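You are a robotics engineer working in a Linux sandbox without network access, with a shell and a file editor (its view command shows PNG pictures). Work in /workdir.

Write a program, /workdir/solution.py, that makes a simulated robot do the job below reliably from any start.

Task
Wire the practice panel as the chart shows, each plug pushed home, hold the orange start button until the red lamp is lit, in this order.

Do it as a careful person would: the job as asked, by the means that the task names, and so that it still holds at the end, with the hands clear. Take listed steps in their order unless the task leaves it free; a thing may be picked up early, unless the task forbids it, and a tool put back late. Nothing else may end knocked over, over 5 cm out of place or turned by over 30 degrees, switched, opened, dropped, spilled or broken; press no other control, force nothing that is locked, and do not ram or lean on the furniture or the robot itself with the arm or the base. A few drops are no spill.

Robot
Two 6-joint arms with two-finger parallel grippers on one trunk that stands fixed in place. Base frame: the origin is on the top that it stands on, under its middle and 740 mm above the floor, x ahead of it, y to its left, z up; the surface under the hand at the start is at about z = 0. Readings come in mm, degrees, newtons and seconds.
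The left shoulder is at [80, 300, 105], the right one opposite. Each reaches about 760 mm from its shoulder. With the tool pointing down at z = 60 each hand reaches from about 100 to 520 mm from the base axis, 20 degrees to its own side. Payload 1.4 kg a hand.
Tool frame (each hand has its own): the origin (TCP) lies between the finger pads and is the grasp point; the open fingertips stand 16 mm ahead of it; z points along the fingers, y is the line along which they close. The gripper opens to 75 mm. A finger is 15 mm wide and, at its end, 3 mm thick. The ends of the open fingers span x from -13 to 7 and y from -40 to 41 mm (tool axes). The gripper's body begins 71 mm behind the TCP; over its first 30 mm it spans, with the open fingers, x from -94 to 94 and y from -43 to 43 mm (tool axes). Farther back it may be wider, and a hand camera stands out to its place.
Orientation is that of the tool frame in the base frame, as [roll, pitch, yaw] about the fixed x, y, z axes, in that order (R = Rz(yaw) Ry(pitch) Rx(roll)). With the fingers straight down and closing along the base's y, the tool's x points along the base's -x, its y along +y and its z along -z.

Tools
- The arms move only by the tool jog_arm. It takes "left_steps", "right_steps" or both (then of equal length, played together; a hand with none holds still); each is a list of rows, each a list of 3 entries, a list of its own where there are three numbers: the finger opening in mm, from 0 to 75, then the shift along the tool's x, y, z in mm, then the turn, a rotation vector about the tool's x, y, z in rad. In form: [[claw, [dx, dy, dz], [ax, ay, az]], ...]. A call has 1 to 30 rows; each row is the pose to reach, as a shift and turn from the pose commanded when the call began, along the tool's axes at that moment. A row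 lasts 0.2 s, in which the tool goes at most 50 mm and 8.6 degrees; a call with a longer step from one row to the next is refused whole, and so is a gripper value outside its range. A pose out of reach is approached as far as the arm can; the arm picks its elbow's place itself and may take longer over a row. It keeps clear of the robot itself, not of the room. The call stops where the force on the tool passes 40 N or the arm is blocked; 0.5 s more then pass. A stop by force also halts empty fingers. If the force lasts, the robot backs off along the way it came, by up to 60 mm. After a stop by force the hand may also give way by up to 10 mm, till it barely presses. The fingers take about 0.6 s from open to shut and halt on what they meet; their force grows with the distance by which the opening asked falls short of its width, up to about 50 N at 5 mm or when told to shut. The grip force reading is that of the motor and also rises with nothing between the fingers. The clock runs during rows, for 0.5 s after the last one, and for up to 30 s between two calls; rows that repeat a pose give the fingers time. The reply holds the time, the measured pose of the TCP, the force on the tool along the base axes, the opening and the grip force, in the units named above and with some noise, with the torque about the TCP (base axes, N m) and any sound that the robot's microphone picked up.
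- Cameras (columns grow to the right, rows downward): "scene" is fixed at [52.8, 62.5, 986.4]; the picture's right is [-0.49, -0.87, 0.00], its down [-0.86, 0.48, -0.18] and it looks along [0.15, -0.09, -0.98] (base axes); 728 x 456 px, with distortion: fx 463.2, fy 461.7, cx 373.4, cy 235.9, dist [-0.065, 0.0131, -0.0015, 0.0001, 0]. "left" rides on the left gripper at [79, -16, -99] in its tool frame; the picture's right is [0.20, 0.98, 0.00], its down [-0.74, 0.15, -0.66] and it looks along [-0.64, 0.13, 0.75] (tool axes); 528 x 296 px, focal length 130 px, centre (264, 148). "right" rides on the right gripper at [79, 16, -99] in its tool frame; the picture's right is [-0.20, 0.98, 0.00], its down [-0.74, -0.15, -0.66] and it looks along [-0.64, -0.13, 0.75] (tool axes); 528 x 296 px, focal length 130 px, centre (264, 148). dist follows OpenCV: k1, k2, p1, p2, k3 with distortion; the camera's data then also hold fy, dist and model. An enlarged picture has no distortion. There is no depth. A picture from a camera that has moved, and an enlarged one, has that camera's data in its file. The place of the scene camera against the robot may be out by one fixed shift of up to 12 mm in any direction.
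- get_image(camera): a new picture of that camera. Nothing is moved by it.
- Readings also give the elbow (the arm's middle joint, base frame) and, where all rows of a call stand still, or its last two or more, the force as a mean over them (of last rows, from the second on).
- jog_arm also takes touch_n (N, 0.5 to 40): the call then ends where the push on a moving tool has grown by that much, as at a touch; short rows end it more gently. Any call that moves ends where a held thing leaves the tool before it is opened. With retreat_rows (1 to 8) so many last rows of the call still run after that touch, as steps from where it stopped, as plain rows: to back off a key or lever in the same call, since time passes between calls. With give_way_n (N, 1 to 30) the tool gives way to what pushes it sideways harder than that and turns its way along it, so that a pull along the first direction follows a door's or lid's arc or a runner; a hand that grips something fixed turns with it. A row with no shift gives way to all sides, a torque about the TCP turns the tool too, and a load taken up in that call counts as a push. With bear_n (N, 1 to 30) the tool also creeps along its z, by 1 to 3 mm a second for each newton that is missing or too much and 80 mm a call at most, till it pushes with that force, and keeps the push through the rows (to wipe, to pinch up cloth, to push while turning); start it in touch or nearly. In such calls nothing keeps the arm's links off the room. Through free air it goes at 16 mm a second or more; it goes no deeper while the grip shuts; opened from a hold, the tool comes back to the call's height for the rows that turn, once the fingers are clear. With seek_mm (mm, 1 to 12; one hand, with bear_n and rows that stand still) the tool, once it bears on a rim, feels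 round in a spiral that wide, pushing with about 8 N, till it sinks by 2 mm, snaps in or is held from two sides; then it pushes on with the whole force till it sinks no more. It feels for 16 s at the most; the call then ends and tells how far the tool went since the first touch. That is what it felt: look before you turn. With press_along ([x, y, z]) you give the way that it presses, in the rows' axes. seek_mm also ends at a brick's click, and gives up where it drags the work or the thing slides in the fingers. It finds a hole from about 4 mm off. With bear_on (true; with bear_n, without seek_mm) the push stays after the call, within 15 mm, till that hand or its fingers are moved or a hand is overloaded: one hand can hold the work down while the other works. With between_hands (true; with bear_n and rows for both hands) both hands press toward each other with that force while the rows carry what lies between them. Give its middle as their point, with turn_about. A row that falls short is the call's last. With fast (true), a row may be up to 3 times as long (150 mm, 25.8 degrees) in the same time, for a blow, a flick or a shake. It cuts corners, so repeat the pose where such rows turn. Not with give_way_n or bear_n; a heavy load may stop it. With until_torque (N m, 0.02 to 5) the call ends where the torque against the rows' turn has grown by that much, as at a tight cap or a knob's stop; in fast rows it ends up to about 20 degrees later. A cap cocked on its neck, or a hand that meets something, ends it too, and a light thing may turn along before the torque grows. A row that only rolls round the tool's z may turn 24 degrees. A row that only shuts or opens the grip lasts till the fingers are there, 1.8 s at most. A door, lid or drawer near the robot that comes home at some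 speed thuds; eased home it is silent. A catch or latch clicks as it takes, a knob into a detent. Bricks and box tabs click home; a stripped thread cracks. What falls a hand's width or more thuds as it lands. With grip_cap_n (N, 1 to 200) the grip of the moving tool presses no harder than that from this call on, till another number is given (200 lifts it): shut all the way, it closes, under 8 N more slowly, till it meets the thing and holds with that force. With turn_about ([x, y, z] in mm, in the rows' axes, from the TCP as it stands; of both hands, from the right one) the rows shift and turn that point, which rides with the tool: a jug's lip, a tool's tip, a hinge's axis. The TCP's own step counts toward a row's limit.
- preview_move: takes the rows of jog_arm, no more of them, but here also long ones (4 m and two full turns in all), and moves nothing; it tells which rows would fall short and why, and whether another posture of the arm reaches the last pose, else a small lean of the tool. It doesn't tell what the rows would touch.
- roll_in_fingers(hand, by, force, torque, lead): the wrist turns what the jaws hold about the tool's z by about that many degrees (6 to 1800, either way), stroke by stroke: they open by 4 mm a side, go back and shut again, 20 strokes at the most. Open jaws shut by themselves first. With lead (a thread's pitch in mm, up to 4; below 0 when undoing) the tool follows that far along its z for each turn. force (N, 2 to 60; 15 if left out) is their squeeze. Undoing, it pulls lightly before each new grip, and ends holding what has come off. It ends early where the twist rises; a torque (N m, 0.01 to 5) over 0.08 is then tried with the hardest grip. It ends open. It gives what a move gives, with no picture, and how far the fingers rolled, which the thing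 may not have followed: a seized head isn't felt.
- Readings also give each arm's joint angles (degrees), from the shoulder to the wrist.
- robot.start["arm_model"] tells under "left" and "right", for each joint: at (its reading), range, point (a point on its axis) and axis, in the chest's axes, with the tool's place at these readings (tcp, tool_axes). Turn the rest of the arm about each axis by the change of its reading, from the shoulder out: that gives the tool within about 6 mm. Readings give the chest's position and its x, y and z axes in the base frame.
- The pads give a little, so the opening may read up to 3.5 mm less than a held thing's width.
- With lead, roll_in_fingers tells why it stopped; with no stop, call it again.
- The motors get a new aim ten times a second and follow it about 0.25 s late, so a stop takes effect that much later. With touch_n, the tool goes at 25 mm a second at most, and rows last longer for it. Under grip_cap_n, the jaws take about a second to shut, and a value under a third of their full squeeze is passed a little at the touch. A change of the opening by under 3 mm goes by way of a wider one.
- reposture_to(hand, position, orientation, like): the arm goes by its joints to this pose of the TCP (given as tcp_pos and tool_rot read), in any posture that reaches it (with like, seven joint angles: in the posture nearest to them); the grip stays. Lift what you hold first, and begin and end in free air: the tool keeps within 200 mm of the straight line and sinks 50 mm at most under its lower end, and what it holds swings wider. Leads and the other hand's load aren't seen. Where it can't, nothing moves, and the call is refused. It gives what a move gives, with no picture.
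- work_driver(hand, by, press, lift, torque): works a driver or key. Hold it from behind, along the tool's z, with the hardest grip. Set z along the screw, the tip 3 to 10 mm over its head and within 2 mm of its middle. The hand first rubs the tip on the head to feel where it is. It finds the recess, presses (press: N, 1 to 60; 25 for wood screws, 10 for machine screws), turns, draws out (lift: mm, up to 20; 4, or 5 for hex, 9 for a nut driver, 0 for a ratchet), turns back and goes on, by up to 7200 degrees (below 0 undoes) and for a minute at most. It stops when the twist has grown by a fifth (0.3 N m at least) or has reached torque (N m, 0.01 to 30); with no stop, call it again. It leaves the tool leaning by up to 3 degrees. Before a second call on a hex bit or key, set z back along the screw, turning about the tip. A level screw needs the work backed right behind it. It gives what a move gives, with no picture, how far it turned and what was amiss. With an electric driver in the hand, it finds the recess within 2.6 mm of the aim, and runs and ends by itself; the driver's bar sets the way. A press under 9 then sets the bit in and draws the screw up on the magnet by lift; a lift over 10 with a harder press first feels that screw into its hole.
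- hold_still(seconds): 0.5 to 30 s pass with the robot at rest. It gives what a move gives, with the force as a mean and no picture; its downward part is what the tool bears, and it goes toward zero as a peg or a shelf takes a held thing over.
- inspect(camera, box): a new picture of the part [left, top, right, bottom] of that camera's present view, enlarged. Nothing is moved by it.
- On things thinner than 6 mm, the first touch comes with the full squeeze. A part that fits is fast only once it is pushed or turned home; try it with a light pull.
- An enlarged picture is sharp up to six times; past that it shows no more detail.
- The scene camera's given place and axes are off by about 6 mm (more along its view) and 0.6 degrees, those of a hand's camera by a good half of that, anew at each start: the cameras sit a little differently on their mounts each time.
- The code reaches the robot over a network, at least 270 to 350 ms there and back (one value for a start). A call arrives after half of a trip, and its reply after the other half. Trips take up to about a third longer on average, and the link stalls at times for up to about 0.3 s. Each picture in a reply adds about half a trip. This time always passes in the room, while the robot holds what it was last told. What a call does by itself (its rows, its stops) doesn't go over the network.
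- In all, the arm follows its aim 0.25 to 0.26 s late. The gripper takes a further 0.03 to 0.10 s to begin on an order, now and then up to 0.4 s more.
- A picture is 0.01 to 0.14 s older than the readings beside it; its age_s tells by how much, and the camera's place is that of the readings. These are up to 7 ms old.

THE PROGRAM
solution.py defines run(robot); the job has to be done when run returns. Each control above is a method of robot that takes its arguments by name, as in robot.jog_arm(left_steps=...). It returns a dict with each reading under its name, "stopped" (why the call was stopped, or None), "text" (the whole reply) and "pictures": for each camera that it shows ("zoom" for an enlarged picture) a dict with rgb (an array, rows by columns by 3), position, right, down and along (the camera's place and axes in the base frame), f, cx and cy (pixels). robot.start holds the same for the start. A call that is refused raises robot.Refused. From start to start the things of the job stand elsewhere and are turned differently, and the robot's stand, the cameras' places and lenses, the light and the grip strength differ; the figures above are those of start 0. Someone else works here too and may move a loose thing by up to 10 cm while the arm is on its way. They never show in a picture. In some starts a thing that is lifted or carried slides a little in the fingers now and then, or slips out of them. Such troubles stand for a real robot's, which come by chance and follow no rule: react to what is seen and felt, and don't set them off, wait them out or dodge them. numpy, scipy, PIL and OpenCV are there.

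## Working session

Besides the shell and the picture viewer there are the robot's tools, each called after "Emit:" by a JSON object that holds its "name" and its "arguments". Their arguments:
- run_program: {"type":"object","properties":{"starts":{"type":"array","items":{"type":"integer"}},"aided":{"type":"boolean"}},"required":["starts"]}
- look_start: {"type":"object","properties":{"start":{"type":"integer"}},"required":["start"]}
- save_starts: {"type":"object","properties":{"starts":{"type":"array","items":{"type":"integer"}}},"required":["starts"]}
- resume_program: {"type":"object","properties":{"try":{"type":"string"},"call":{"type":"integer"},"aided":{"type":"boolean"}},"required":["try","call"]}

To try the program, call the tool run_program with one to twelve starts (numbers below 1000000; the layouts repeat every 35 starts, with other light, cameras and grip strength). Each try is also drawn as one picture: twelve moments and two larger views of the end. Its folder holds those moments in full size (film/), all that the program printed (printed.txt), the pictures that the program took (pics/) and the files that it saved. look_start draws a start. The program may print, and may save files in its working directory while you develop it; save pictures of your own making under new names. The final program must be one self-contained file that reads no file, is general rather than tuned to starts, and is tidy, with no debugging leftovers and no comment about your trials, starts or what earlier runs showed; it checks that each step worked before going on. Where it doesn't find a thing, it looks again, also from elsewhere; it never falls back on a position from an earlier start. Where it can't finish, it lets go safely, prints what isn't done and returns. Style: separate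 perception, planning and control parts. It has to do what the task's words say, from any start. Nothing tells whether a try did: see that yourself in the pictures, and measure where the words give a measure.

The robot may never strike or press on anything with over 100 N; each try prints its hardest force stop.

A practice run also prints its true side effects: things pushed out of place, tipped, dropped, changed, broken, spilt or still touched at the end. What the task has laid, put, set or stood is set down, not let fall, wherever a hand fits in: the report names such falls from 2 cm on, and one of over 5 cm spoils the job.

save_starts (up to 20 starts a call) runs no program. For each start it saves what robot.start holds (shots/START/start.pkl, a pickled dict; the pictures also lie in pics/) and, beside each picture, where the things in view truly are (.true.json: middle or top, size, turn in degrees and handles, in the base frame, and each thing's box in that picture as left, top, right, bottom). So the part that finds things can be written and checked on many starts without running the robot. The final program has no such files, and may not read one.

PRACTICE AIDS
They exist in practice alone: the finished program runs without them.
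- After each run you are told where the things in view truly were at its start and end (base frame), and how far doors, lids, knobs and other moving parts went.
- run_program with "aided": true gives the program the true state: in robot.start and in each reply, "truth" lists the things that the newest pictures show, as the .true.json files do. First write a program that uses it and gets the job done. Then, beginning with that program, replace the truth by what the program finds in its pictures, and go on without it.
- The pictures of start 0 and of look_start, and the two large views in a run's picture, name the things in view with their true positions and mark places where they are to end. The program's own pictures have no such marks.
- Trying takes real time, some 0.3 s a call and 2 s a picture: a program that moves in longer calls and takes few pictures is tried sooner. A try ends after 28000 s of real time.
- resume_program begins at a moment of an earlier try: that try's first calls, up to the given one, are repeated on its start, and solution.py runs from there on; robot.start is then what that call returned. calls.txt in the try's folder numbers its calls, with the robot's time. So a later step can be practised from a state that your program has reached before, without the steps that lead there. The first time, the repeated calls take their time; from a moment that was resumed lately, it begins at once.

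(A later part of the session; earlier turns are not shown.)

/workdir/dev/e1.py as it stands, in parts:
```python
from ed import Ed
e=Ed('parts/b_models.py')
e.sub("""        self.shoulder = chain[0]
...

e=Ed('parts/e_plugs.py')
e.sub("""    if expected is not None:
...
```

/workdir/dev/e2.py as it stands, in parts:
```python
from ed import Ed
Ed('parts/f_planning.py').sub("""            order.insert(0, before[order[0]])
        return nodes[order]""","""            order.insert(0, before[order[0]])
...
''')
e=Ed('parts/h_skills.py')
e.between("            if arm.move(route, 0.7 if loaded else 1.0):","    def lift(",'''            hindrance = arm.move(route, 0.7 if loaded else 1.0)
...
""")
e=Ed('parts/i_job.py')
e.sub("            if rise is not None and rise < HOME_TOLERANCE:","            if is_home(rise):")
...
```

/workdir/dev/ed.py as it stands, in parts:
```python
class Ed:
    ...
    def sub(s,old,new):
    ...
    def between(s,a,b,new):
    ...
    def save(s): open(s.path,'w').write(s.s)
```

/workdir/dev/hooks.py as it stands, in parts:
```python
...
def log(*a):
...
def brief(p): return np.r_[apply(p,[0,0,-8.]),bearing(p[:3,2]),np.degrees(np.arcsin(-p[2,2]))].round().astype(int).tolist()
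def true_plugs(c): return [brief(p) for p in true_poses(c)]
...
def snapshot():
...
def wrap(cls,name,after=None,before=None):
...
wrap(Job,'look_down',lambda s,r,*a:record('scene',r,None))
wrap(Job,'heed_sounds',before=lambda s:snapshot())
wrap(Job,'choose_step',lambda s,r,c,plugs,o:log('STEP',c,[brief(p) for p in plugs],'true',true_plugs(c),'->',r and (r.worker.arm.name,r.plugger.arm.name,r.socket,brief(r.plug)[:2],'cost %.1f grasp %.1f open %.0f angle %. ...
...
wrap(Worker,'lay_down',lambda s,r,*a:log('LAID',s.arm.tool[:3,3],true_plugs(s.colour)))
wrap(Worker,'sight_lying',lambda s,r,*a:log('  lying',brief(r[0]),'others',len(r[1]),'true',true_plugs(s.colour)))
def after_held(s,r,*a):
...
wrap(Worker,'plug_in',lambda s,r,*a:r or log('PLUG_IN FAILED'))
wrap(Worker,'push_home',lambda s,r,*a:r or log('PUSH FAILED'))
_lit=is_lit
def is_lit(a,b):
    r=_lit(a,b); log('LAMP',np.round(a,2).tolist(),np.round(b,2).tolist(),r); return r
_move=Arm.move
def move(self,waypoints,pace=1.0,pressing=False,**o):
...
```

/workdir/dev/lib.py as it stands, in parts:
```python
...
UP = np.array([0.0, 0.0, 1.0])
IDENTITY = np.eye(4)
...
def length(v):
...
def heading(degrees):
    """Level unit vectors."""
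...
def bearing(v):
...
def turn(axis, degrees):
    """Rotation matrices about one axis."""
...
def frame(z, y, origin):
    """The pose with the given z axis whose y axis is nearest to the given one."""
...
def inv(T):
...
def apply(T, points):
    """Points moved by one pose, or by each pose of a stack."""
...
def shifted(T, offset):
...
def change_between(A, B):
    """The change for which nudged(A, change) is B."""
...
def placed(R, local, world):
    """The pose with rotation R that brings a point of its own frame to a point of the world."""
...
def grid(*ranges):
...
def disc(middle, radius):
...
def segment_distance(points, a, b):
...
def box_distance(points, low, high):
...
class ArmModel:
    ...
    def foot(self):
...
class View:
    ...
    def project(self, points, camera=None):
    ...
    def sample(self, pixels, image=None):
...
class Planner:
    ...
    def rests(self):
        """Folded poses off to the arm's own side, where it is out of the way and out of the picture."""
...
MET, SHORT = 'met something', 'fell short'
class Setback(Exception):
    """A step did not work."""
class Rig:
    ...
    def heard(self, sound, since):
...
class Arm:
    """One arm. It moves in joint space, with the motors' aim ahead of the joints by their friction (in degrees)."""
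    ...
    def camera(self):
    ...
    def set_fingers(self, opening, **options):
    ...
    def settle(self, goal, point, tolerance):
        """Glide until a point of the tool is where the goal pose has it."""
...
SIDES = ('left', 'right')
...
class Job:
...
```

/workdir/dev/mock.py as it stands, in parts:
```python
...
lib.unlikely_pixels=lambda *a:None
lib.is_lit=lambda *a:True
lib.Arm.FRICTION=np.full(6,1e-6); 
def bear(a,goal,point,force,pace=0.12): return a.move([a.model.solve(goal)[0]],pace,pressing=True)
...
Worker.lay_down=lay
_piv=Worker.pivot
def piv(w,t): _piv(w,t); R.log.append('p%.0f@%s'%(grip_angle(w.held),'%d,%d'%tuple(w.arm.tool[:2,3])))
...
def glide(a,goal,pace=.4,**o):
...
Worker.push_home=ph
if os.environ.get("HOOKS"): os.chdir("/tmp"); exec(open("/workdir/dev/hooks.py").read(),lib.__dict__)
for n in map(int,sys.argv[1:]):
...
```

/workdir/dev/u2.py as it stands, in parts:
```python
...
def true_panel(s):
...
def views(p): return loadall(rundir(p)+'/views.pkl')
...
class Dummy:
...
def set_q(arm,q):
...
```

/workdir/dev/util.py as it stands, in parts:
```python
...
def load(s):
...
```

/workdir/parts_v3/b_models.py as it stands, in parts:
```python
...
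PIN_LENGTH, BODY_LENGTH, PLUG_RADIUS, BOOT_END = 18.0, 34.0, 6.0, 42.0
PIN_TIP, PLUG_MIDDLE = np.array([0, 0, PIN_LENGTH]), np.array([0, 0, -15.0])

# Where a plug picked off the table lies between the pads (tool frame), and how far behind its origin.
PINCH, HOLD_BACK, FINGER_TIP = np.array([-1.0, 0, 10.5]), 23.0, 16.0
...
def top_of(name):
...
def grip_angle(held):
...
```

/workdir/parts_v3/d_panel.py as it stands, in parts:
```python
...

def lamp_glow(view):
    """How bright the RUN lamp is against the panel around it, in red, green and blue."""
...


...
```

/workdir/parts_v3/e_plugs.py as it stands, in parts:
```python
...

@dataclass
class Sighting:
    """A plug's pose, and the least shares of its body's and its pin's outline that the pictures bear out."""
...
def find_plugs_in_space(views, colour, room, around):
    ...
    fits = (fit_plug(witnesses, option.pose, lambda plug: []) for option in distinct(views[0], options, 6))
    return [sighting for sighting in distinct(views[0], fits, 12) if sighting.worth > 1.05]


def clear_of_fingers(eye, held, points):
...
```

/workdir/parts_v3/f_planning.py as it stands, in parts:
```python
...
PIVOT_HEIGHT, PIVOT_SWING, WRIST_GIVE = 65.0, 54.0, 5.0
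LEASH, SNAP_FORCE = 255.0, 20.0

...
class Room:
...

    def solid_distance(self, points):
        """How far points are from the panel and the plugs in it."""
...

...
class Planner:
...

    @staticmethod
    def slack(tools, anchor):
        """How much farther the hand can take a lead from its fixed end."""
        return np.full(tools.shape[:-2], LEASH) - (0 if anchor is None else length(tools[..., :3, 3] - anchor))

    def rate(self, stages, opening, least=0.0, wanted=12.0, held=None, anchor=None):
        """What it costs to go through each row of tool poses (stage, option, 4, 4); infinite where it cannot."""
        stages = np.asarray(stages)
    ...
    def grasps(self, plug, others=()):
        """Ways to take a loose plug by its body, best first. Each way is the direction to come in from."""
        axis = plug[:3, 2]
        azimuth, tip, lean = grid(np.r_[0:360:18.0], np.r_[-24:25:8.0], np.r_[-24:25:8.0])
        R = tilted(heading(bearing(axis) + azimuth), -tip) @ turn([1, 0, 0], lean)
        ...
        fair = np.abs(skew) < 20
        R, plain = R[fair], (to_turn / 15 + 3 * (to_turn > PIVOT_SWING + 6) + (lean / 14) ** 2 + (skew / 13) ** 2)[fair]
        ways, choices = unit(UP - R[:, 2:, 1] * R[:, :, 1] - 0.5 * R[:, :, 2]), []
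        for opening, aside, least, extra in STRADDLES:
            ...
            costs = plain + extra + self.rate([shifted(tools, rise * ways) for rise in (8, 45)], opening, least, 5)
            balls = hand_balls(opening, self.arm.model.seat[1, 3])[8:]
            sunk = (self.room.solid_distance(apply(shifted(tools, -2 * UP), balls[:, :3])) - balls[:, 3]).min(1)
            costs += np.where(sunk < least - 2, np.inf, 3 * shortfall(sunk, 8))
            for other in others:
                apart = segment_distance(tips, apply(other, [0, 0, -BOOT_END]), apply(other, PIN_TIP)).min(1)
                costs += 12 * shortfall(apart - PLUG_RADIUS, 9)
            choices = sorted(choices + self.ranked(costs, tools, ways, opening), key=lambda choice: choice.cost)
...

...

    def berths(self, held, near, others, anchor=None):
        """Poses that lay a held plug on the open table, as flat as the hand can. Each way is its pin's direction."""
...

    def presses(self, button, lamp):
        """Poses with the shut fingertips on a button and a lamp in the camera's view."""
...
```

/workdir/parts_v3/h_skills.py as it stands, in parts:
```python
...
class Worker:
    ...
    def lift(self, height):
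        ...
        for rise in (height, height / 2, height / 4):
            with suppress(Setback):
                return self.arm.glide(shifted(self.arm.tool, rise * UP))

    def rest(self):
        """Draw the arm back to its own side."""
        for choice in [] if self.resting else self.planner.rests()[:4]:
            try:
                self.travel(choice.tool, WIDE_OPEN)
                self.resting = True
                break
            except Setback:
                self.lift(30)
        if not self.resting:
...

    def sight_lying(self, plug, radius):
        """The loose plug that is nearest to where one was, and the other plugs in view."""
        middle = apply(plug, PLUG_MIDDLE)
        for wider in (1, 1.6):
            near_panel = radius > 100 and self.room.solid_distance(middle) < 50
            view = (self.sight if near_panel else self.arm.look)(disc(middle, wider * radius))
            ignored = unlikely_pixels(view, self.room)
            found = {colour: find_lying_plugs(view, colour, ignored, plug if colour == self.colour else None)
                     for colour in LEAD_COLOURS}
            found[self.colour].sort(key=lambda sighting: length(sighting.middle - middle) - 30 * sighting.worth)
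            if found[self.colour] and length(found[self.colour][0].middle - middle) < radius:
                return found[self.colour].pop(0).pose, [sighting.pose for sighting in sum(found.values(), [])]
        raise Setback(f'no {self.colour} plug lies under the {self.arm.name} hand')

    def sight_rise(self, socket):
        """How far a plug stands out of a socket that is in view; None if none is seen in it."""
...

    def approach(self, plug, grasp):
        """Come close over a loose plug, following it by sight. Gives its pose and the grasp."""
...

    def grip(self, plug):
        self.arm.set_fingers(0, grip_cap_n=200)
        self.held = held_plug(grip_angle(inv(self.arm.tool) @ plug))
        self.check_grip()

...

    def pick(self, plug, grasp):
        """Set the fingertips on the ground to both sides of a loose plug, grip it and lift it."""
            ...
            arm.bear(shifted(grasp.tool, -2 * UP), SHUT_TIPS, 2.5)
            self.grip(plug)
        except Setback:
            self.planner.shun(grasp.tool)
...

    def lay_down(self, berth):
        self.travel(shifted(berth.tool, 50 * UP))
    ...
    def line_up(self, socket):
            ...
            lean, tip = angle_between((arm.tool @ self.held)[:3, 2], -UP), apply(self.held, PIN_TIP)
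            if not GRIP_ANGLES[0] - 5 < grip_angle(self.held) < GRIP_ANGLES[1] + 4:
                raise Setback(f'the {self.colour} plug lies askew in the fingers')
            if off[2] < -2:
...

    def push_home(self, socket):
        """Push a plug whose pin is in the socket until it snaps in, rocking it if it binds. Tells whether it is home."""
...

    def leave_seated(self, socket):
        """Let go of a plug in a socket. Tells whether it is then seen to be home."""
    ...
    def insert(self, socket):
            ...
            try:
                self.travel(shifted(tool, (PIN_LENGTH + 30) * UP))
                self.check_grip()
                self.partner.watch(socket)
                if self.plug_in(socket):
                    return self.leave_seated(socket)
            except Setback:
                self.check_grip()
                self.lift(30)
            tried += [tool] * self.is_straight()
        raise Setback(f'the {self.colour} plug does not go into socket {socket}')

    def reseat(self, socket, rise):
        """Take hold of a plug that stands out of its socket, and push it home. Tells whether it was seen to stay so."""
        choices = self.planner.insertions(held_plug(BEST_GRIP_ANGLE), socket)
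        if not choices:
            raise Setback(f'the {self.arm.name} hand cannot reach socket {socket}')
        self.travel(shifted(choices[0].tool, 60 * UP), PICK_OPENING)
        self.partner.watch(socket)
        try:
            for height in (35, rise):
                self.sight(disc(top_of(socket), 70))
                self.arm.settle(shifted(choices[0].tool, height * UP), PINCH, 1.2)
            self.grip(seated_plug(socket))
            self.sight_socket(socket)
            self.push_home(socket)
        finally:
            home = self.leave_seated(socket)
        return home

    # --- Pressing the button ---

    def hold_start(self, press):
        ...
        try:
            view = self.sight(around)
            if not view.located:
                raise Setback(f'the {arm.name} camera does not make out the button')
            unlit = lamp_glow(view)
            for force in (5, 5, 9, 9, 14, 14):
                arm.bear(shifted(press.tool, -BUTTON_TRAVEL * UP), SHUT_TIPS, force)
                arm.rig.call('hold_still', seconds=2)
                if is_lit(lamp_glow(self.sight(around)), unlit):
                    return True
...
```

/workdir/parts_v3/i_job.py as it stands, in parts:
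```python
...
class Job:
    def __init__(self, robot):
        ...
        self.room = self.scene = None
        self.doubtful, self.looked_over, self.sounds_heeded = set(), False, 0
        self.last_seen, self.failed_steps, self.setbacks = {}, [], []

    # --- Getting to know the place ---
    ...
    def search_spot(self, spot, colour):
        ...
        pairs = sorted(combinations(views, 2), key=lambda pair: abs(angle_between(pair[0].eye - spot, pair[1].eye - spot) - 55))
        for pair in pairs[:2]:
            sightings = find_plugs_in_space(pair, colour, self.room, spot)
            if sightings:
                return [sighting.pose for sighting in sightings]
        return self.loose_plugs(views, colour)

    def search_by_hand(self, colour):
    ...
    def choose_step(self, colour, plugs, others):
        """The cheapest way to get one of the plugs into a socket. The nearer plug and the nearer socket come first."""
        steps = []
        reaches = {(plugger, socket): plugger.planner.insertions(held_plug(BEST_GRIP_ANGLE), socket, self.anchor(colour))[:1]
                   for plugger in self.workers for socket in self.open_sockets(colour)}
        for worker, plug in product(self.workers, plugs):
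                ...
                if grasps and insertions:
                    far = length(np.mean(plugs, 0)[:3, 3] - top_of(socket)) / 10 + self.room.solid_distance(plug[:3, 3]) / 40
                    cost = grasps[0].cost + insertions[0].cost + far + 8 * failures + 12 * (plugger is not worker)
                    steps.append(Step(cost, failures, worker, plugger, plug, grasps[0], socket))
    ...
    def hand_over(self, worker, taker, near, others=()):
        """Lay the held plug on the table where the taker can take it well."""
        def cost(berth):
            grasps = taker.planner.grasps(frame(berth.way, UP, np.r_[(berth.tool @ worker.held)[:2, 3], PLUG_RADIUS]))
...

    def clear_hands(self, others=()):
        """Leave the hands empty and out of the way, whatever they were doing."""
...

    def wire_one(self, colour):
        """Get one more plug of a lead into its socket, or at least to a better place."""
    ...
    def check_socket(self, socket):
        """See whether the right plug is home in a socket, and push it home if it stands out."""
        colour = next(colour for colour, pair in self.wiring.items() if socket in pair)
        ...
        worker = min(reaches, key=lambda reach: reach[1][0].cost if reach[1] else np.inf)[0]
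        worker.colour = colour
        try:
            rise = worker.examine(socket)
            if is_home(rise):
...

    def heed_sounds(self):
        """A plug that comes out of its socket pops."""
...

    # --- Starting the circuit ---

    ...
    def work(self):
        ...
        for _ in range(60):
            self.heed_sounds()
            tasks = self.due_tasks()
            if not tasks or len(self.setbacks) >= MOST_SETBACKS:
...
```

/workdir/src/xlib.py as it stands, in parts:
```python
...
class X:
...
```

View /workdir/dev/v.png

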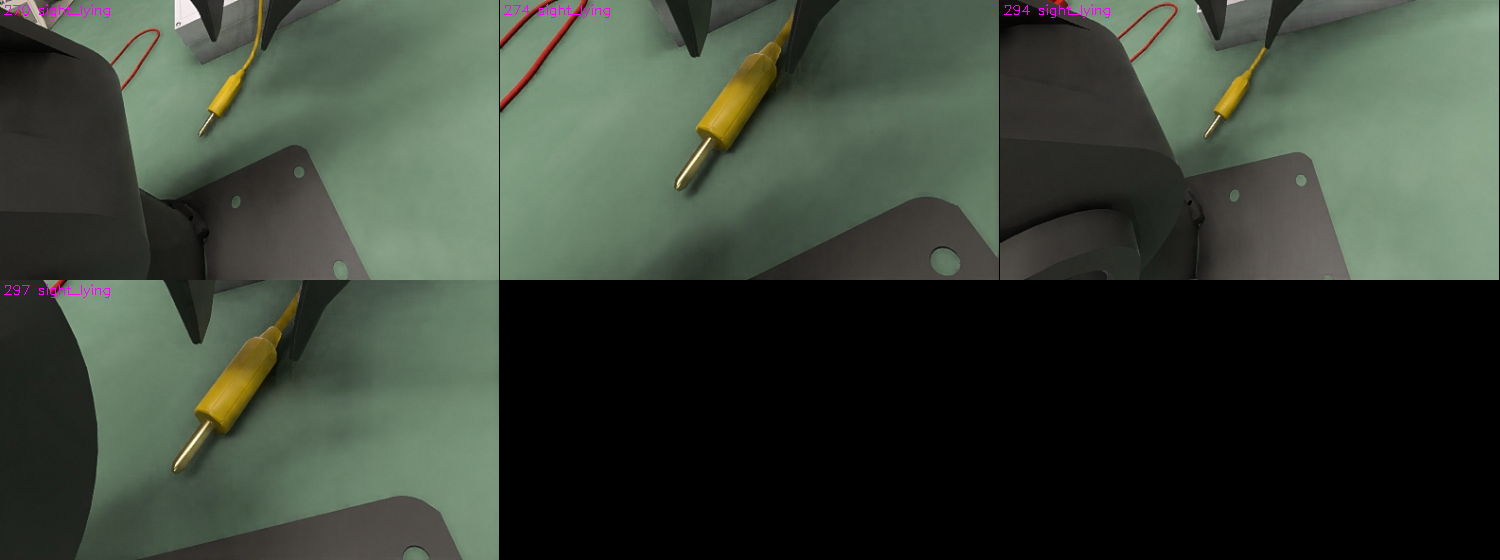

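```bash
cd /workdir/dev && cat > e3.py <<'E'
from ed import Ed
p=Ed('parts/d_panel.py')
s=p.s[:p.s.index('def lamp_glow')]
p.s=s+'''def lamp_is_lit(view):
    """A lit lamp outshines the panel around it, so that as much of its red lens as is in view looks white."""
    lens = top_of('RUN') + np.concatenate([radius * heading(np.arange(24) * 15.0) for radius in (3, 6, 9, 11)])
    around = top_of('RUN') * [1, 1, 0] + PANEL_TOP * UP + 21 * heading(np.arange(24) * 15.0)
    glow = view.sample(view.project(lens)) / np.percentile(view.sample(view.project(around)), 70, axis=0)
    white, red = np.mean(glow.min(1) > 0.85), np.mean(glow[:, 0] > 2 * glow[:, 1])
    return view.located and white > max(0.2, 2 * red)
'''
p.save()

p=Ed('parts/e_plugs.py')
p.sub('''    return [sighting for sighting in distinct(views[0], fits, 12) if sighting.worth > 1.05]
''','''    return [sighting for sighting in distinct(views[0], fits, 12)
            if sighting.worth > 1.05 and room.distance(apply(sighting.pose, PLUG_ENDS)).min() > -2]
''')
p=Ed('parts/b_models.py')
p.sub('''PIN_TIP, PLUG_MIDDLE = np.array([0, 0, PIN_LENGTH]), np.array([0, 0, -15.0])
''','''PIN_TIP, PLUG_MIDDLE = np.array([0, 0, PIN_LENGTH]), np.array([0, 0, -15.0])
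PLUG_ENDS = np.array([-BOOT_END * UP, PIN_TIP])
''')

p=Ed('parts/f_planning.py')
p.sub('''@dataclass
class Room:''','''def is_shallow(grasp):
    """A hand that leans sideways, or squeezes in beside something, holds a plug only by the fingers' ends."""
    return abs(grasp.tool[2, 1]) > 0.2 or grasp.opening < PICK_OPENING


@dataclass
class Room:''')
p.sub('''    def solid_distance(self, points):''','''    @staticmethod
    def hides(eyes, target):
        """Whether the panel is in the lines of sight to a target."""
        points = target + np.linspace(0.05, 1, 25)[:, None] * (eyes - target)[..., None, :]
        return box_distance(points, *FIXED_BOXES[0]).min(-1) < 3

    def solid_distance(self, points):''')
p.sub('''        R, plain = R[fair], (to_turn / 15 + 3 * (to_turn > PIVOT_SWING + 6) + (lean / 14) ** 2 + (skew / 13) ** 2)[fair]
''','''        turning = np.minimum(to_turn / 15 + 3 * (to_turn > PIVOT_SWING + 6), 8 + np.abs(along))
        R, plain = R[fair], (turning + (lean / 10) ** 2 + (skew / 13) ** 2)[fair]
''')
p.sub('''        axis = plug[:3, 2]
''','''        model, axis = self.arm.model, plug[:3, 2]
''')
p.sub('''            balls = hand_balls(opening, self.arm.model.seat[1, 3])[8:]
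''','''            balls = hand_balls(opening, model.seat[1, 3])[8:]
''')
p.sub('''            costs += np.where(sunk < least - 2, np.inf, 3 * shortfall(sunk, 8))
''','''            costs += np.where(sunk < least - 2, np.inf, 3 * shortfall(sunk, 8))
            costs += 6 * shortfall(self.own_room(model.solve(tools)[0], balls), 30)
            costs += 2 * self.room.hides(apply(tools, model.seat[:3, 3]) + 24 * ways, apply(plug, PLUG_MIDDLE))
''')
p.sub('''segment_distance(tips, apply(other, [0, 0, -BOOT_END]), apply(other, PIN_TIP))''','''segment_distance(tips, *apply(other, PLUG_ENDS))''')
p.sub('''    def berths(self, held''','''    def stir(self, held):
        """Joint angles that lead the held pin round its place and back, a little lower and as wide as there is room."""
        here = self.arm.tool
        offsets = np.r_[0:21:4.0][:, None, None] * heading(np.r_[0:391:30.0]) - 1.5 * UP
        q, margin = self.arm.model.solve(shifted(here, offsets))
        clear = self.clearance(q.reshape(-1, 6), 2 * PLUG_RADIUS, held).reshape(margin.shape)
        widest = np.cumprod((clear[1:] > min(clear[0, 0], 0) - 1) & (margin[1:] > 1), 0).sum(0)
        return [*q[widest, np.arange(len(widest))], self.arm.q]

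    def drags(self, held, anchor=None):
        """Poses to which the hand can slide a plug that it holds on the table. Each way is its pin's direction."""
        start = shifted(self.arm.tool, 6 * UP)
        azimuth, distance, twist = grid(np.r_[0:360:20.0], [35.0, 60.0], [-30.0, 0, 30])
        stages = [placed(turn(UP, share * twist) @ start[:3, :3], PINCH,
                         apply(start, PINCH) + share * distance[:, None] * heading(azimuth)) for share in (0.25, 0.6, 1)]
        plugs = stages[-1] @ held
        free = self.room.solid_distance(apply(plugs, PLUG_ENDS)).min(1)
        costs = self.rate(stages, 2 * PLUG_RADIUS, -4, 3, held, anchor) + 10 * shortfall(free, 50) + (twist / 40) ** 2
        return self.ranked(costs, stages[-1], heading(bearing(plugs[:, :3, 2])))

    def berths(self, held''')
p.sub('''    def presses(self, button''','''    def handiest(self, berths, held):
        """The berth of a held plug from which this arm can take it best."""
        def cost(berth):
            grasps = self.grasps(frame(berth.way, UP, np.r_[(berth.tool @ held)[:2, 3], PLUG_RADIUS]))
            return berth.cost + (grasps[0].cost if grasps else 50)
        return min(berths[:60:2], key=cost)

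    def presses(self, button''')

p=Ed('parts/h_skills.py')
p.between('    def sight_lying(','    def sight_rise(','''    def sight_lying(self, plug, radius):
        """The loose plug that is nearest to where one was, and the other plugs in view; or None."""
        middle = apply(plug, PLUG_MIDDLE)
        for wider in (1, 1.6):
            near_panel = radius > 100 and self.room.solid_distance(middle) < 50
            view = (self.sight if near_panel else self.arm.look)(disc(middle, wider * radius))
            ignored = unlikely_pixels(view, self.room)
            found = {colour: find_lying_plugs(view, colour, ignored, plug if colour == self.colour else None)
                     for colour in LEAD_COLOURS}
            found[self.colour].sort(key=lambda sighting: length(sighting.middle - middle) - 30 * sighting.worth)
            if found[self.colour] and length(found[self.colour][0].middle - middle) < radius:
                return found[self.colour].pop(0).pose, [sighting.pose for sighting in sum(found.values(), [])]

''')
p.between('    def approach(','    def grip(','''    def approach(self, plug, grasp, others):
        """Come close over a loose plug, following it by sight unless the panel hides it. Gives its pose and the grasp."""
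        for _ in range(4):
            self.travel(shifted(grasp.tool, 70 * grasp.way), PICK_OPENING)
            seen = self.sight_lying(plug, 130)
            if not seen and not self.room.hides(self.arm.camera[:3, 3], apply(plug, PLUG_ENDS[0])):
                raise Setback(f'no {self.colour} plug lies under the {self.arm.name} hand')
            before, (plug, others) = grasp, seen or (plug, others)
            grasp = self.choose_grasp(plug, others)
            if length(change_between(before.tool, grasp.tool)) < 45:
                self.arm.opening = grasp.opening
                self.arm.settle(shifted(grasp.tool, 24 * grasp.way), PINCH, 3)
                before, (plug, others) = grasp, self.sight_lying(plug, 55) or (plug, others)
                grasp = self.choose_grasp(plug, others)
                if length(change_between(before.tool, grasp.tool)) < 20:
                    return plug, grasp
        raise Setback(f'the {self.colour} plug does not lie still')

''')
p.between('    def pick(','    def lay_down(','''    def take(self, plug, grasp, others):
        """Set the fingertips on the ground to both sides of a loose plug and grip it. Gives the grasp that was used."""
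        arm = self.arm
        plug, grasp = self.approach(plug, grasp, others)
        arm.opening = grasp.opening
        try:
            arm.settle(shifted(grasp.tool, 13 * grasp.way), PINCH, 1.5)
            arm.glide(shifted(grasp.tool, -2 * grasp.way), 0.15, pressing=True)
            arm.bear(shifted(grasp.tool, -2 * UP), SHUT_TIPS, 2.5)
            self.grip(plug)
        except Setback:
            self.planner.shun(grasp.tool)
            raise
        return grasp

    def pick_up(self, grasp):
        self.arm.glide(shifted(self.arm.tool, 40 * grasp.way))
        self.sight_held()

    def drag(self, taker):
        """Slide the gripped plug along the table to where the taker can take it better. Tells whether there was room."""
        drags = self.planner.drags(self.held, self.anchor)
        if drags:
            end = taker.planner.handiest(drags, self.held).tool
            for tool in (shifted(self.arm.tool, 5 * UP), end, shifted(end, -5 * UP)):
                self.arm.glide(tool, 0.2)
            self.let_go()
        return bool(drags)

''')
p.between('    def push_home(','    def leave_seated(','''    def enter(self, socket):
        """Lower the pin gently. Tells whether it went into the socket."""
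        hindrance = self.arm.bear(shifted(self.arm.tool, -11 * UP), apply(self.held, PIN_TIP), 3, 0.08)
        off = self.sight_socket(socket)
        if hindrance:
            raise Setback(f'the {self.arm.name} hand {hindrance}')
        return off[2] < -3 and length(off[:2]) < 3

    def push_home(self, socket):
        """Push a plug whose pin is in the socket until it snaps in. Tells whether it went as deep as it should."""
        arm, front, since = self.arm, self.held[:3, 3], len(self.arm.rig.sounds)
        home, snapped = placed(self.upright(), front, top_of(socket)), False
        for force in (EASY_FORCE, SNAP_FORCE):
            hindrance, snapped = arm.bear(home, front, force), arm.rig.heard('snap', since)
            if hindrance == MET or snapped:
                break
        arm.bear(home, front, 2, 0.3)
        self.check_grip()
        self.sight(disc(top_of(socket), 52))
        return apply(arm.tool, front)[2] - SOCKET_TOP < (2.1 if snapped else 1.0)

    def sweep(self, socket):
        """Draw the held plug out, and push aside with it any lead that hangs over the socket and gets under its front."""
        self.lift(30)
        self.line_up(socket)
        if self.arm.move(self.planner.stir(self.held), 0.25) == MET:
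            raise Setback(f'the {self.arm.name} hand {MET}')

    def plug_in(self, socket, blocked=False):
        """Lead the pin into the socket and push it home. Tells whether that worked; if not, the plug is held above."""
        with suppress(Setback):
            for _ in range(3):
                if blocked:
                    self.sweep(socket)
                self.line_up(socket)
                blocked = self.enter(socket)
                if blocked and self.push_home(socket):
                    return True
                if not blocked:
                    self.lift(20)
        self.check_grip()
        self.lift(45)
        return False

''')
p.sub('''            try:
                self.travel(shifted(tool, (PIN_LENGTH + 30) * UP))
                self.check_grip()
                self.partner.watch(socket)
                if self.plug_in(socket):
                    return self.leave_seated(socket)
            except Setback:
                self.check_grip()
                self.lift(30)
            tried''','''            with suppress(Setback):
                self.travel(shifted(tool, (PIN_LENGTH + 30) * UP))
                self.check_grip()
                self.partner.watch(socket)
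                if self.plug_in(socket):
                    return self.leave_seated(socket)
            self.check_grip()
            tried''')
p.between('    def reseat(','    # --- Pressing','''    def reseat(self, socket, rise):
        """Take hold of a plug that stands out of its socket, and plug it in anew. Tells whether it was seen to stay home."""
        held = held_plug(BEST_GRIP_ANGLE, sunk=3.0)
        choices = self.planner.insertions(held, socket)
        if not choices:
            raise Setback(f'the {self.arm.name} hand cannot reach socket {socket}')
        self.travel(shifted(choices[0].tool, 60 * UP), PICK_OPENING)
        self.partner.watch(socket)
        try:
            for height in (35, rise):
                self.sight(disc(top_of(socket), 70))
                self.arm.settle(shifted(choices[0].tool, height * UP), PINCH, 1.2)
        except Setback:
            self.planner.shun(choices[0].tool)
            self.let_go()
            raise
        self.grip(held)
        return self.leave_seated(socket) if self.plug_in(socket, blocked=True) else self.insert(socket)

''')
p.sub('''    def grip(self, plug):
        self.arm.set_fingers(0, grip_cap_n=200)
        self.held = held_plug(grip_angle(inv(self.arm.tool) @ plug))
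''','''    def grip(self, held):
        self.arm.set_fingers(0, grip_cap_n=200)
        self.held = held
''')
p.sub('''            self.grip(plug)
''','''            self.grip(held_plug(grip_angle(inv(arm.tool) @ plug)))
''')
p.sub('''            if not GRIP_ANGLES[0] - 5 < grip_angle(self.held) < GRIP_ANGLES[1] + 4:
''','''            if not GRIP_ANGLES[0] - 5 < grip_angle(self.held) < GRIP_ANGLES[1] + 4:
''')
p.sub('''            view = self.sight(around)
            if not view.located:
                raise Setback(f'the {arm.name} camera does not make out the button')
            unlit = lamp_glow(view)
''','''            if not self.sight(around).located:
                raise Setback(f'the {arm.name} camera does not make out the button')
''')
p.sub('''if is_lit(lamp_glow(self.sight(around)), unlit):''','''if lamp_is_lit(self.sight(around)):''')
Ed('parts/f_planning.py').sub('LEASH, SNAP_FORCE = 255.0, 20.0','LEASH, EASY_FORCE, SNAP_FORCE = 255.0, 12.0, 20.0')

p=Ed('parts/i_job.py')
p.sub('''        self.doubtful, self.looked_over, self.sounds_heeded = set(), False, 0
        self.last_seen, self.failed_steps, self.setbacks = {}, [], []
''','''        self.doubtful, self.looked_over = set(), False
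        self.last_seen, self.failed_steps, self.setbacks, self.moved = {}, [], [], []
''')
p.sub('''        for pair in pairs[:2]:
            sightings = find_plugs_in_space(pair, colour, self.room, spot)
            if sightings:
                return [sighting.pose for sighting in sightings]
        return self.loose_plugs(views, colour)
''','''        plugs = self.loose_plugs(views, colour)
        for pair in pairs[:2]:
            plugs = plugs or [sighting.pose for sighting in find_plugs_in_space(pair, colour, self.room, spot)]
        return plugs
''')
p.sub('''        """The cheapest way to get one of the plugs into a socket. The nearer plug and the nearer socket come first."""
''','''        """The cheapest way to get one of the plugs into a socket.

        The lead draws its other plug toward the panel, so the nearer plug and the nearer socket come first."""
''')
p.sub('''self.room.solid_distance(plug[:3, 3]) / 40
''','''min(self.room.solid_distance(plug[:3, 3]), 120) / 3
''')
p.between('        def cost(berth):','    def clear_hands','''        worker.check_grip()
        berths = worker.planner.berths(worker.held, near, others, worker.anchor)
        if not berths:
            raise Setback(f'there is no place to lay the {worker.colour} plug down')
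        worker.lay_down(taker.planner.handiest(berths, worker.held))

''')
p.between('    def wire_one(','        except Setback:\n            self.failed_steps','''    def carry_out(self, step, others):
        """Take a plug and plug it in. One that is held barely or the wrong way round is first brought to a better place."""
        worker, may_move = step.worker, self.moved.count(step.worker.colour) < 3
        grasp = worker.take(step.plug, step.grasp, others)
        if may_move and is_shallow(grasp) and grasp.tool[2, 3] < PANEL_TOP and worker.drag(step.plugger):
            self.moved.append(worker.colour)
            return
        worker.pick_up(grasp)
        if step.plugger is not worker or may_move and not -30 < grip_angle(worker.held) < 120:
            self.moved.append(worker.colour)
            self.hand_over(worker, step.plugger, top_of(step.socket), others)
        elif not worker.insert(step.socket):
            self.doubtful.add(step.socket)

    def wire_one(self, colour):
        """Get one more plug of a lead into its socket, or at least to a better place."""
        step, others = self.find_step(colour)
        self.lamp_lit = self.looked_over = False
        try:
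            self.carry_out(step, others)
''')
p.sub('''        worker.colour = colour
        try:
''','''        worker.colour, worker.anchor, worker.far_end = colour, self.anchor(colour), self.anchor(colour)
        try:
''')
p.sub('and push it home if it stands out','and plug it in anew if it stands out')
p.between('    def heed_sounds(','    # --- Starting','')
p.sub('''            self.heed_sounds()
''','')
E
python e3.py && cd .. && python build.py && cd dev && python - <<'E'
from ed import Ed
h=Ed('dev/hooks.py')
h.sub("wrap(Job,'heed_sounds',before=lambda s:snapshot())","wrap(Job,'due_tasks',before=lambda s:snapshot())")
h.sub("log('  lying',brief(r[0]),'others',len(r[1]),'true',true_plugs(s.colour)))","log('  lying',r and brief(r[0]),'others',r and len(r[1]),'true',true_plugs(s.colour)) if r else log('NOT SEEN LYING',a[1]))")
h.between("_lit=is_lit","_move=Arm.move","""_lit=lamp_is_lit
def lamp_is_lit(v):
    r=_lit(v); log('LAMP',r); return r
wrap(Worker,'drag',lambda s,r,*a:log('DRAGGED',r,true_plugs(s.colour)))
wrap(Worker,'sweep',lambda s,r,*a:log('SWEPT',true_plugs(s.colour)))
wrap(Worker,'enter',lambda s,r,*a:r or log('ENTER FAILED'))
wrap(Worker,'take',lambda s,r,*a:log('  grip: lean %.0f open %.0f cost %.1f'%(np.degrees(np.arcsin(r.tool[2,1])),r.opening,r.cost)))
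""")
h.sub("wrap(Worker,'push_home',lambda s,r,*a:r or log('PUSH FAILED'))","wrap(Worker,'push_home',lambda s,r,*a:log('  rise after push' if r else 'PUSH FAILED',(s.arm.tool@s.held)[2,3]-SOCKET_TOP,true_plugs(s.colour)))")
m=Ed('dev/mock.py')
m.sub("lib.is_lit=lambda *a:True","lib.lamp_is_lit=lambda *a:True")
m.sub("_piv=Worker.pivot","""_drag=Worker.drag
def drag(w,t):
    h=w.held; r=_drag(w,t)
    if r: p=w.arm.tool@h; R.plugs[w.colour].append(frame(heading(bearing(p[:3,2])),UP,np.r_[p[:2,3],6]))
    R.log.append('drag%s'%(r and w.arm.tool[:2,3].round())); return r
Worker.drag=drag
_piv=Worker.pivot""")
E
(python mock.py 0 1 2 3 4 5 6 7 8 9 10 11 12 13 14 15 16 17 > m0.txt 2>&1 &) ; timeout 560 python mock.py 18 19 20 21 22 23 24 25 26 27 28 29 30 31 32 33 34 > m1.txt 2>&1; cat m0.txt m1.txt | sed 's/\[[^]]*az[^]]*\]//g; s/@[-0-9,]*//g' | cut -c1-260
```

```text
start 0
Setback: there is no place to turn the plug.
Setback: no loose red plug was found.
Done: the panel is wired and the red lamp was lit.
   Gr87 p33  Gl98 p44 p25  Br66 p25  Yl-90 lay[-43. 221.] Yl66 p25  Yl114 lay[-155.   68.] Yl74 p25  Rl66 p25  Br66 p25  | calls 278 808s sim 57s
start 1
  study
Done: the panel is wired and the red lamp was lit.
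   Gr98 p44 p25  Gr66 p25  Br90 p36  Yl90 p36  Yr-75 drag[-146.   78.] Yl98 p44 p25  Rl66 p25  Rl66 p25  Bl66 p25  | calls 263 687s sim 29s
start 2
  study
Setback: no loose red plug was found.
Done: the panel is wired and the red lamp was lit.
   Gr90 p36  Gr98 p44 p25  Br74 p25  Yr-90 lay[-156.  -61.] Yr66 p25  Yl-74 lay[-42. 223.] Yl66 p25  Rl66 p25  Br74 p25  | calls 279 801s sim 59s
start 3
Done: the panel is wired and the red lamp was lit.
   Gr90 drag[ -43. -227.] Gr66 p25  Gr66 p25  Br74 p25  Yl66 p25  Yl66 p25  Rl66 p25  Rl66 p25  Br74 p25  | calls 243 652s sim 34s
start 4
Done: the panel is wired and the red lamp was lit.
   Gr82 p28  Gr82 p28  Br66 p25  Yl66 p25  Yl66 p25  Rl85 p31  Rl66 p25  Br66 p25  | calls 226 586s sim 25s
start 5
  study
Setback: no loose yellow plug was found.
Setback: no loose red plug was found.
Done: the panel is wired and the red lamp was lit.
   Gr74 p25  Gr66 p25  Br74 p25  Yl66 p25  Rl66 p25  Br74 p25  | calls 257 823s sim 35s
start 6
Done: the panel is wired and the red lamp was lit.
   Gr82 p28  Gr66 p25  Br74 p25  Yr90 p36  Yl90 p36  Rl66 p25  Rl66 p25  Br74 p25  | calls 226 602s sim 23s
start 7
Done: the panel is wired and the red lamp was lit.
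   Gl-90 lay[-156.   -0.] Gl82 p28  Gr85 p31  Br66 p25  Yl90 p36  Yl66 p25  Rl66 p25  Rl66 p25  Br66 p25  | calls 242 646s sim 31s
start 8
Done: the panel is wired and the red lamp was lit.
   Gr74 p25  Gr74 p25  Br66 p25  Yl74 p25  Yl66 p25  Rl74 p25  Rl74 p25  Br66 p25  | calls 225 583s sim 25s
start 9
Done: the panel is wired and the red lamp was lit.
   Gr66 p25  Gr66 p25  Br66 p25  Yl66 p25  Yl66 p25  Rl66 p25  Rl66 p25  Bl66 p25  | calls 226 588s sim 25s
start 10
Setback: there is no place to turn the plug.
Done: the panel is wired and the red lamp was lit.
   Gr82 p28  Gr66 p25  Br74 p25  Yl85 p31  Yl106 lay[-158.  185.] Yl66 p25  Rl82 p28  Rl82 p28  Br74 p25  | calls 239 630s sim 28s
start 11
Done: the panel is wired and the red lamp was lit.
   Gr85 p31  Gr66 p25  Br74 p25  Yl66 p25  Yl66 p25  Rl66 p25  Rl64 p25  Br74 p25  | calls 224 597s sim 29s
start 12
Done: the panel is wired and the red lamp was lit.
   Gr74 p25  Gr74 p25  Br66 p25  Yl74 p25  Yl82 p28  Rl74 p25  Rl74 p25  Br66 p25  | calls 226 588s sim 28s
start 13
Done: the panel is wired and the red lamp was lit.
   Gr74 p25  Gr74 p25  Br66 drag[ -75. -207.] Br66 p25  Yl64 p25  Yl66 p25  Rl66 p25  Rl66 p25  Bl66 p25  | calls 240 620s sim 30s
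start 14
Done: the panel is wired and the red lamp was lit.
   Gr90 p36  Gl90 p36  Br66 p25  Yl66 drag[-35. 227.] Yl66 p25  Yl64 p25  Rl66 p25  Rl66 p25  Br66 p25  | calls 236 613s sim 28s
start 15
Done: the panel is wired and the red lamp was lit.
   Gr66 p25  Gr66 p25  Br66 p25  Yl85 p31  Yl82 p28  Rl74 p25  Rl74 p25  Br64 p25  | calls 228 601s sim 25s
start 16
Setback: no loose red plug was found.
Done: the panel is wired and the red lamp was lit.
   Gr90 p36  Gr66 p25  Br66 p25  Yl90 p36  Yl82 p28  Rl66 p25  Bl66 p25  | calls 248 717s sim 35s
start 18
Done: the panel is wired and the red lamp was lit.
   Gr-90 lay[ -89. -220.] Gr66 p25  Gr66 p25  Br66 p25  Yl74 p25  Yl74 p25  Rl66 p25  Rl62 drag[-64. 327.] Rl66 p25  Br66 p25  | calls 254 668s sim 39s
start 19
Setback: no loose red plug was found.
Done: the panel is wired and the red lamp was lit.
   Gr67 drag[ -25. -201.] Gr66 p25  Gr66 p25  Br74 p25  Yl82 p28  Yl82 p28  Rl66 p25  Br74 p25  | calls 254 710s sim 41s
start 20
Setback: no loose blue plug was found.
Done: the panel is wired and the red lamp was lit.
   Gr74 p25  Gr74 p25  Br66 p25  Yl82 p28  Yl66 p25  Rl66 p25  Rl66 p25  | calls 249 731s sim 32s
start 21
  study
Done: the panel is wired and the red lamp was lit.
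   Gr82 p28  Gr82 p28  Br74 p25  Yl90 p36  Yl82 p28  Rl74 p25  Rl74 p25  Br74 p25  | calls 226 582s sim 28s
start 22
Setback: no green plug lies where a hand can take it.
Setback: no green plug lies where a hand can take it.
Setback: no green plug lies where a hand can take it.
Setback: no green plug lies where a hand can take it.
Setback: no green plug lies where a hand can take it.
Setback: no green plug lies where a hand can take it.
Setback: no green plug lies where a hand can take it.
Setback: no green plug lies where a hand can take it.
Setback: no green plug lies where a hand can take it.
Setback: no green plug lies where a hand can take it.
Setback: no green plug lies where a hand can take it.
Setback: no green plug lies where a hand can take it.
Setback: no green plug lies where a hand can take it.
Setback: no green plug lies where a hand can take it.
Setback: no green plug lies where a hand can take it.
Setback: no green plug lies where a hand can take it.
Setback: no green plug lies where a hand can take it.
Setback: no green plug lies where a hand can take it.
Not done: green plug in START 14, start button held until the red lamp is lit.
   Gr66 p25  Br74 p25  Yr-98 lay[-155.  -63.] Yr66 p25  Yl82 p28  Rl66 p25  Rr66 p25  Br74 p25  | calls 276 891s sim 65s
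start 23
Done: the panel is wired and the red lamp was lit.
   Gl85 p31  Gl74 p25  Bl66 p25  Yl90 p36  Yl90 p36  Rl74 p25  Rl66 p25  Bl74 p25  | calls 226 556s sim 22s
start 24
  study
Setback: no loose blue plug was found.
Done: the panel is wired and the red lamp was lit.
   Gr82 p28  Gr82 p28  Yl66 p25  Yl66 p25  Rl66 p25  Rl66 p25  | calls 226 671s sim 25s
start 25
Done: the panel is wired and the red lamp was lit.
   Gr90 p36  Gr90 p36  Br66 p25  Yl85 p31  Yl82 p28  Rl74 p25  Rl90 p36  Br64 p25  | calls 225 586s sim 22s
start 26
Setback: no green plug lies where a hand can take it.
Setback: no green plug lies where a hand can take it.
Setback: no green plug lies where a hand can take it.
Setback: no green plug lies where a hand can take it.
Setback: no green plug lies where a hand can take it.
Setback: no green plug lies where a hand can take it.
Setback: no green plug lies where a hand can take it.
Setback: no green plug lies where a hand can take it.
Setback: no green plug lies where a hand can take it.
Setback: no green plug lies where a hand can take it.
Setback: no green plug lies where a hand can take it.
Setback: no green plug lies where a hand can take it.
Setback: no green plug lies where a hand can take it.
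Setback: no green plug lies where a hand can take it.
Setback: no green plug lies where a hand can take it.
Setback: no green plug lies where a hand can take it.
Setback: no green plug lies where a hand can take it.
Setback: no green plug lies where a hand can take it.
Not done: green plug in START 14, start button held until the red lamp is lit.
   Gr77 drag[ -78. -270.] Gr66 p25  Br74 p25  Yr-82 lay[-157.   -1.] Yr66 p25  Yr-74 lay[-159.  -62.] Yr66 p25  Rl66 p25  Rr74 p25  Br66 p25  | calls 310 972s sim 72s
start 27
Setback: no loose blue plug was found.
Done: the panel is wired and the red lamp was lit.
   Gr95 p41  Gr90 p36  Br62 drag[ -56. -211.] Br66 p25  Yl-90 lay[-87. 220.] Yl66 p25  Yl66 p25  Rr66 p25  Rr66 p25  | calls 276 783s sim 47s
start 28
Setback: no loose red plug was found.
Done: the panel is wired and the red lamp was lit.
   Gr66 p25  Gr66 p25  Br66 p25  Yl-98 lay[-88. 220.] Yl66 p25  Yl66 p25  Rl66 p25  Br66 p25  | calls 250 709s sim 40s
start 29
  study
Setback: no loose green plug was found.
Done: the panel is wired and the red lamp was lit.
   Br66 p25  Yl66 p25  Yl66 p25  Rl66 p25  Rl66 p25  Br66 p25  | calls 221 670s sim 30s
start 30
  study
Done: the panel is wired and the red lamp was lit.
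   Gl90 p36  Gr90 p36  Br82 p28  Yl66 p25  Yl66 p25  Rl66 p25  Rl74 p25  Bl66 p25  | calls 230 620s sim 23s
start 31
Setback: no loose red plug was found.
Done: the panel is wired and the red lamp was lit.
   Gr90 p36  Gr90 p36  Br66 p25  Yl66 p25  Yl74 p25  Rl66 p25  Bl66 p25  | calls 237 655s sim 29s
```

```bash
cd /workdir/dev && cat m0.txt | tail -4 | cut -c1-100; cat > t26.py <<'E'
from u2 import *
import lib
def mkjob(n):
    robot=Dummy(); robot.start=pickle.load(open(f'/workdir/shots/{n}/start.pkl','rb'))
    job=Job(robot); W=inv(true_panel(n)); job.room=Room(W[:3,3]); job.room.chart=shifted(IDENTITY,[200,0,0])
    left,right=(Arm(job.rig,s,W) for s in SIDES)
    job.workers=[Worker(job.room,left,right),Worker(job.room,right,left)]
    for w in job.workers: set_q(w.arm,w.arm.model.solve(w.planner.rests()[0].tool)[0])
    return job
if __name__=='__main__':
  for n in range(35):
    job=mkjob(n); out=[]
    for c in LEAD_COLOURS:
        for p in true_plugs(n,c):
            g=[(w.planner.grasps(p) or [None])[0] for w in job.workers]
            best=min([x.cost for x in g if x],default=99)
            if best>11: out.append('%s %s %.0f: %s'%(c,p[:2,3].round(),bearing(p[:3,2]),[x and '%.0f/%.0f%s'%(x.cost,grip_angle(inv(x.tool)@p),'s'*int(is_shallow(x))) for x in g]))
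    print(n,'feet',[w.arm.model.foot[:2].round().tolist() for w in job.workers],out)
E
python t26.py
```

```text
start 17
  study
Done: the panel is wired and the red lamp was lit.
   Gr66 p25@-89,-128 [RUN X1 az-138 s0.9 d282 e29] Gr66 p25@89,-127 [START 14 az-128 s0.8 d281 e29] 
0 feet [[-175.0, 290.0], [-175.0, -310.0]] []
1 feet [[-225.0, 190.0], [-225.0, -410.0]] ["yellow [-151.  122.] 156: ['14/106', '12/-75s']"]
2 feet [[-225.0, 390.0], [-225.0, -210.0]] []
3 feet [[-225.0, 390.0], [-225.0, -210.0]] ["green [-108. -192.] -159: [None, '16/90s']"]
4 feet [[-225.0, 290.0], [-225.0, -310.0]] []
5 feet [[-225.0, 290.0], [-225.0, -310.0]] []
6 feet [[-225.0, 290.0], [-225.0, -310.0]] []
7 feet [[-225.0, 340.0], [-225.0, -260.0]] ["green [-115. -205.] -152: ['11/-82s', '12/82s']"]
8 feet [[-225.0, 290.0], [-225.0, -310.0]] []
9 feet [[-225.0, 190.0], [-225.0, -410.0]] []
10 feet [[-225.0, 290.0], [-225.0, -310.0]] []
11 feet [[-225.0, 290.0], [-225.0, -310.0]] []
12 feet [[-225.0, 290.0], [-225.0, -310.0]] []
13 feet [[-175.0, 190.0], [-175.0, -410.0]] []
14 feet [[-175.0, 240.0], [-175.0, -360.0]] []
15 feet [[-225.0, 290.0], [-225.0, -310.0]] []
16 feet [[-225.0, 240.0], [-225.0, -360.0]] []
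17 feet [[-225.0, 240.0], [-225.0, -360.0]] ["yellow [-130.  201.] 144: ['18/90s', '15/-70s']"]
18 feet [[-225.0, 290.0], [-225.0, -310.0]] []
19 feet [[-225.0, 340.0], [-225.0, -260.0]] []
20 feet [[-225.0, 390.0], [-225.0, -210.0]] []
21 feet [[-225.0, 290.0], [-225.0, -310.0]] []
22 feet [[-225.0, 390.0], [-225.0, -210.0]] ["green [-134. -167.] -161: ['16/-70s', '25/112s']"]
23 feet [[-255.0, -155.0], [169.0, -579.0]] []
24 feet [[-225.0, 390.0], [-225.0, -210.0]] []
25 feet [[-225.0, 390.0], [-225.0, -210.0]] []
26 feet [[-225.0, 390.0], [-225.0, -210.0]] ["green [-146. -176.] -164: ['21/-75s', '25/112s']"]
27 feet [[-225.0, 390.0], [-225.0, -210.0]] []
28 feet [[-225.0, 290.0], [-225.0, -310.0]] []
29 feet [[-225.0, 290.0], [-225.0, -310.0]] []
30 feet [[-225.0, 90.0], [-225.0, -510.0]] []
31 feet [[-175.0, 190.0], [-175.0, -410.0]] []
32 feet [[-225.0, 290.0], [-225.0, -310.0]] []
33 feet [[-225.0, 290.0], [-225.0, -310.0]] []
34 feet [[-225.0, 290.0], [-225.0, -310.0]] []
```

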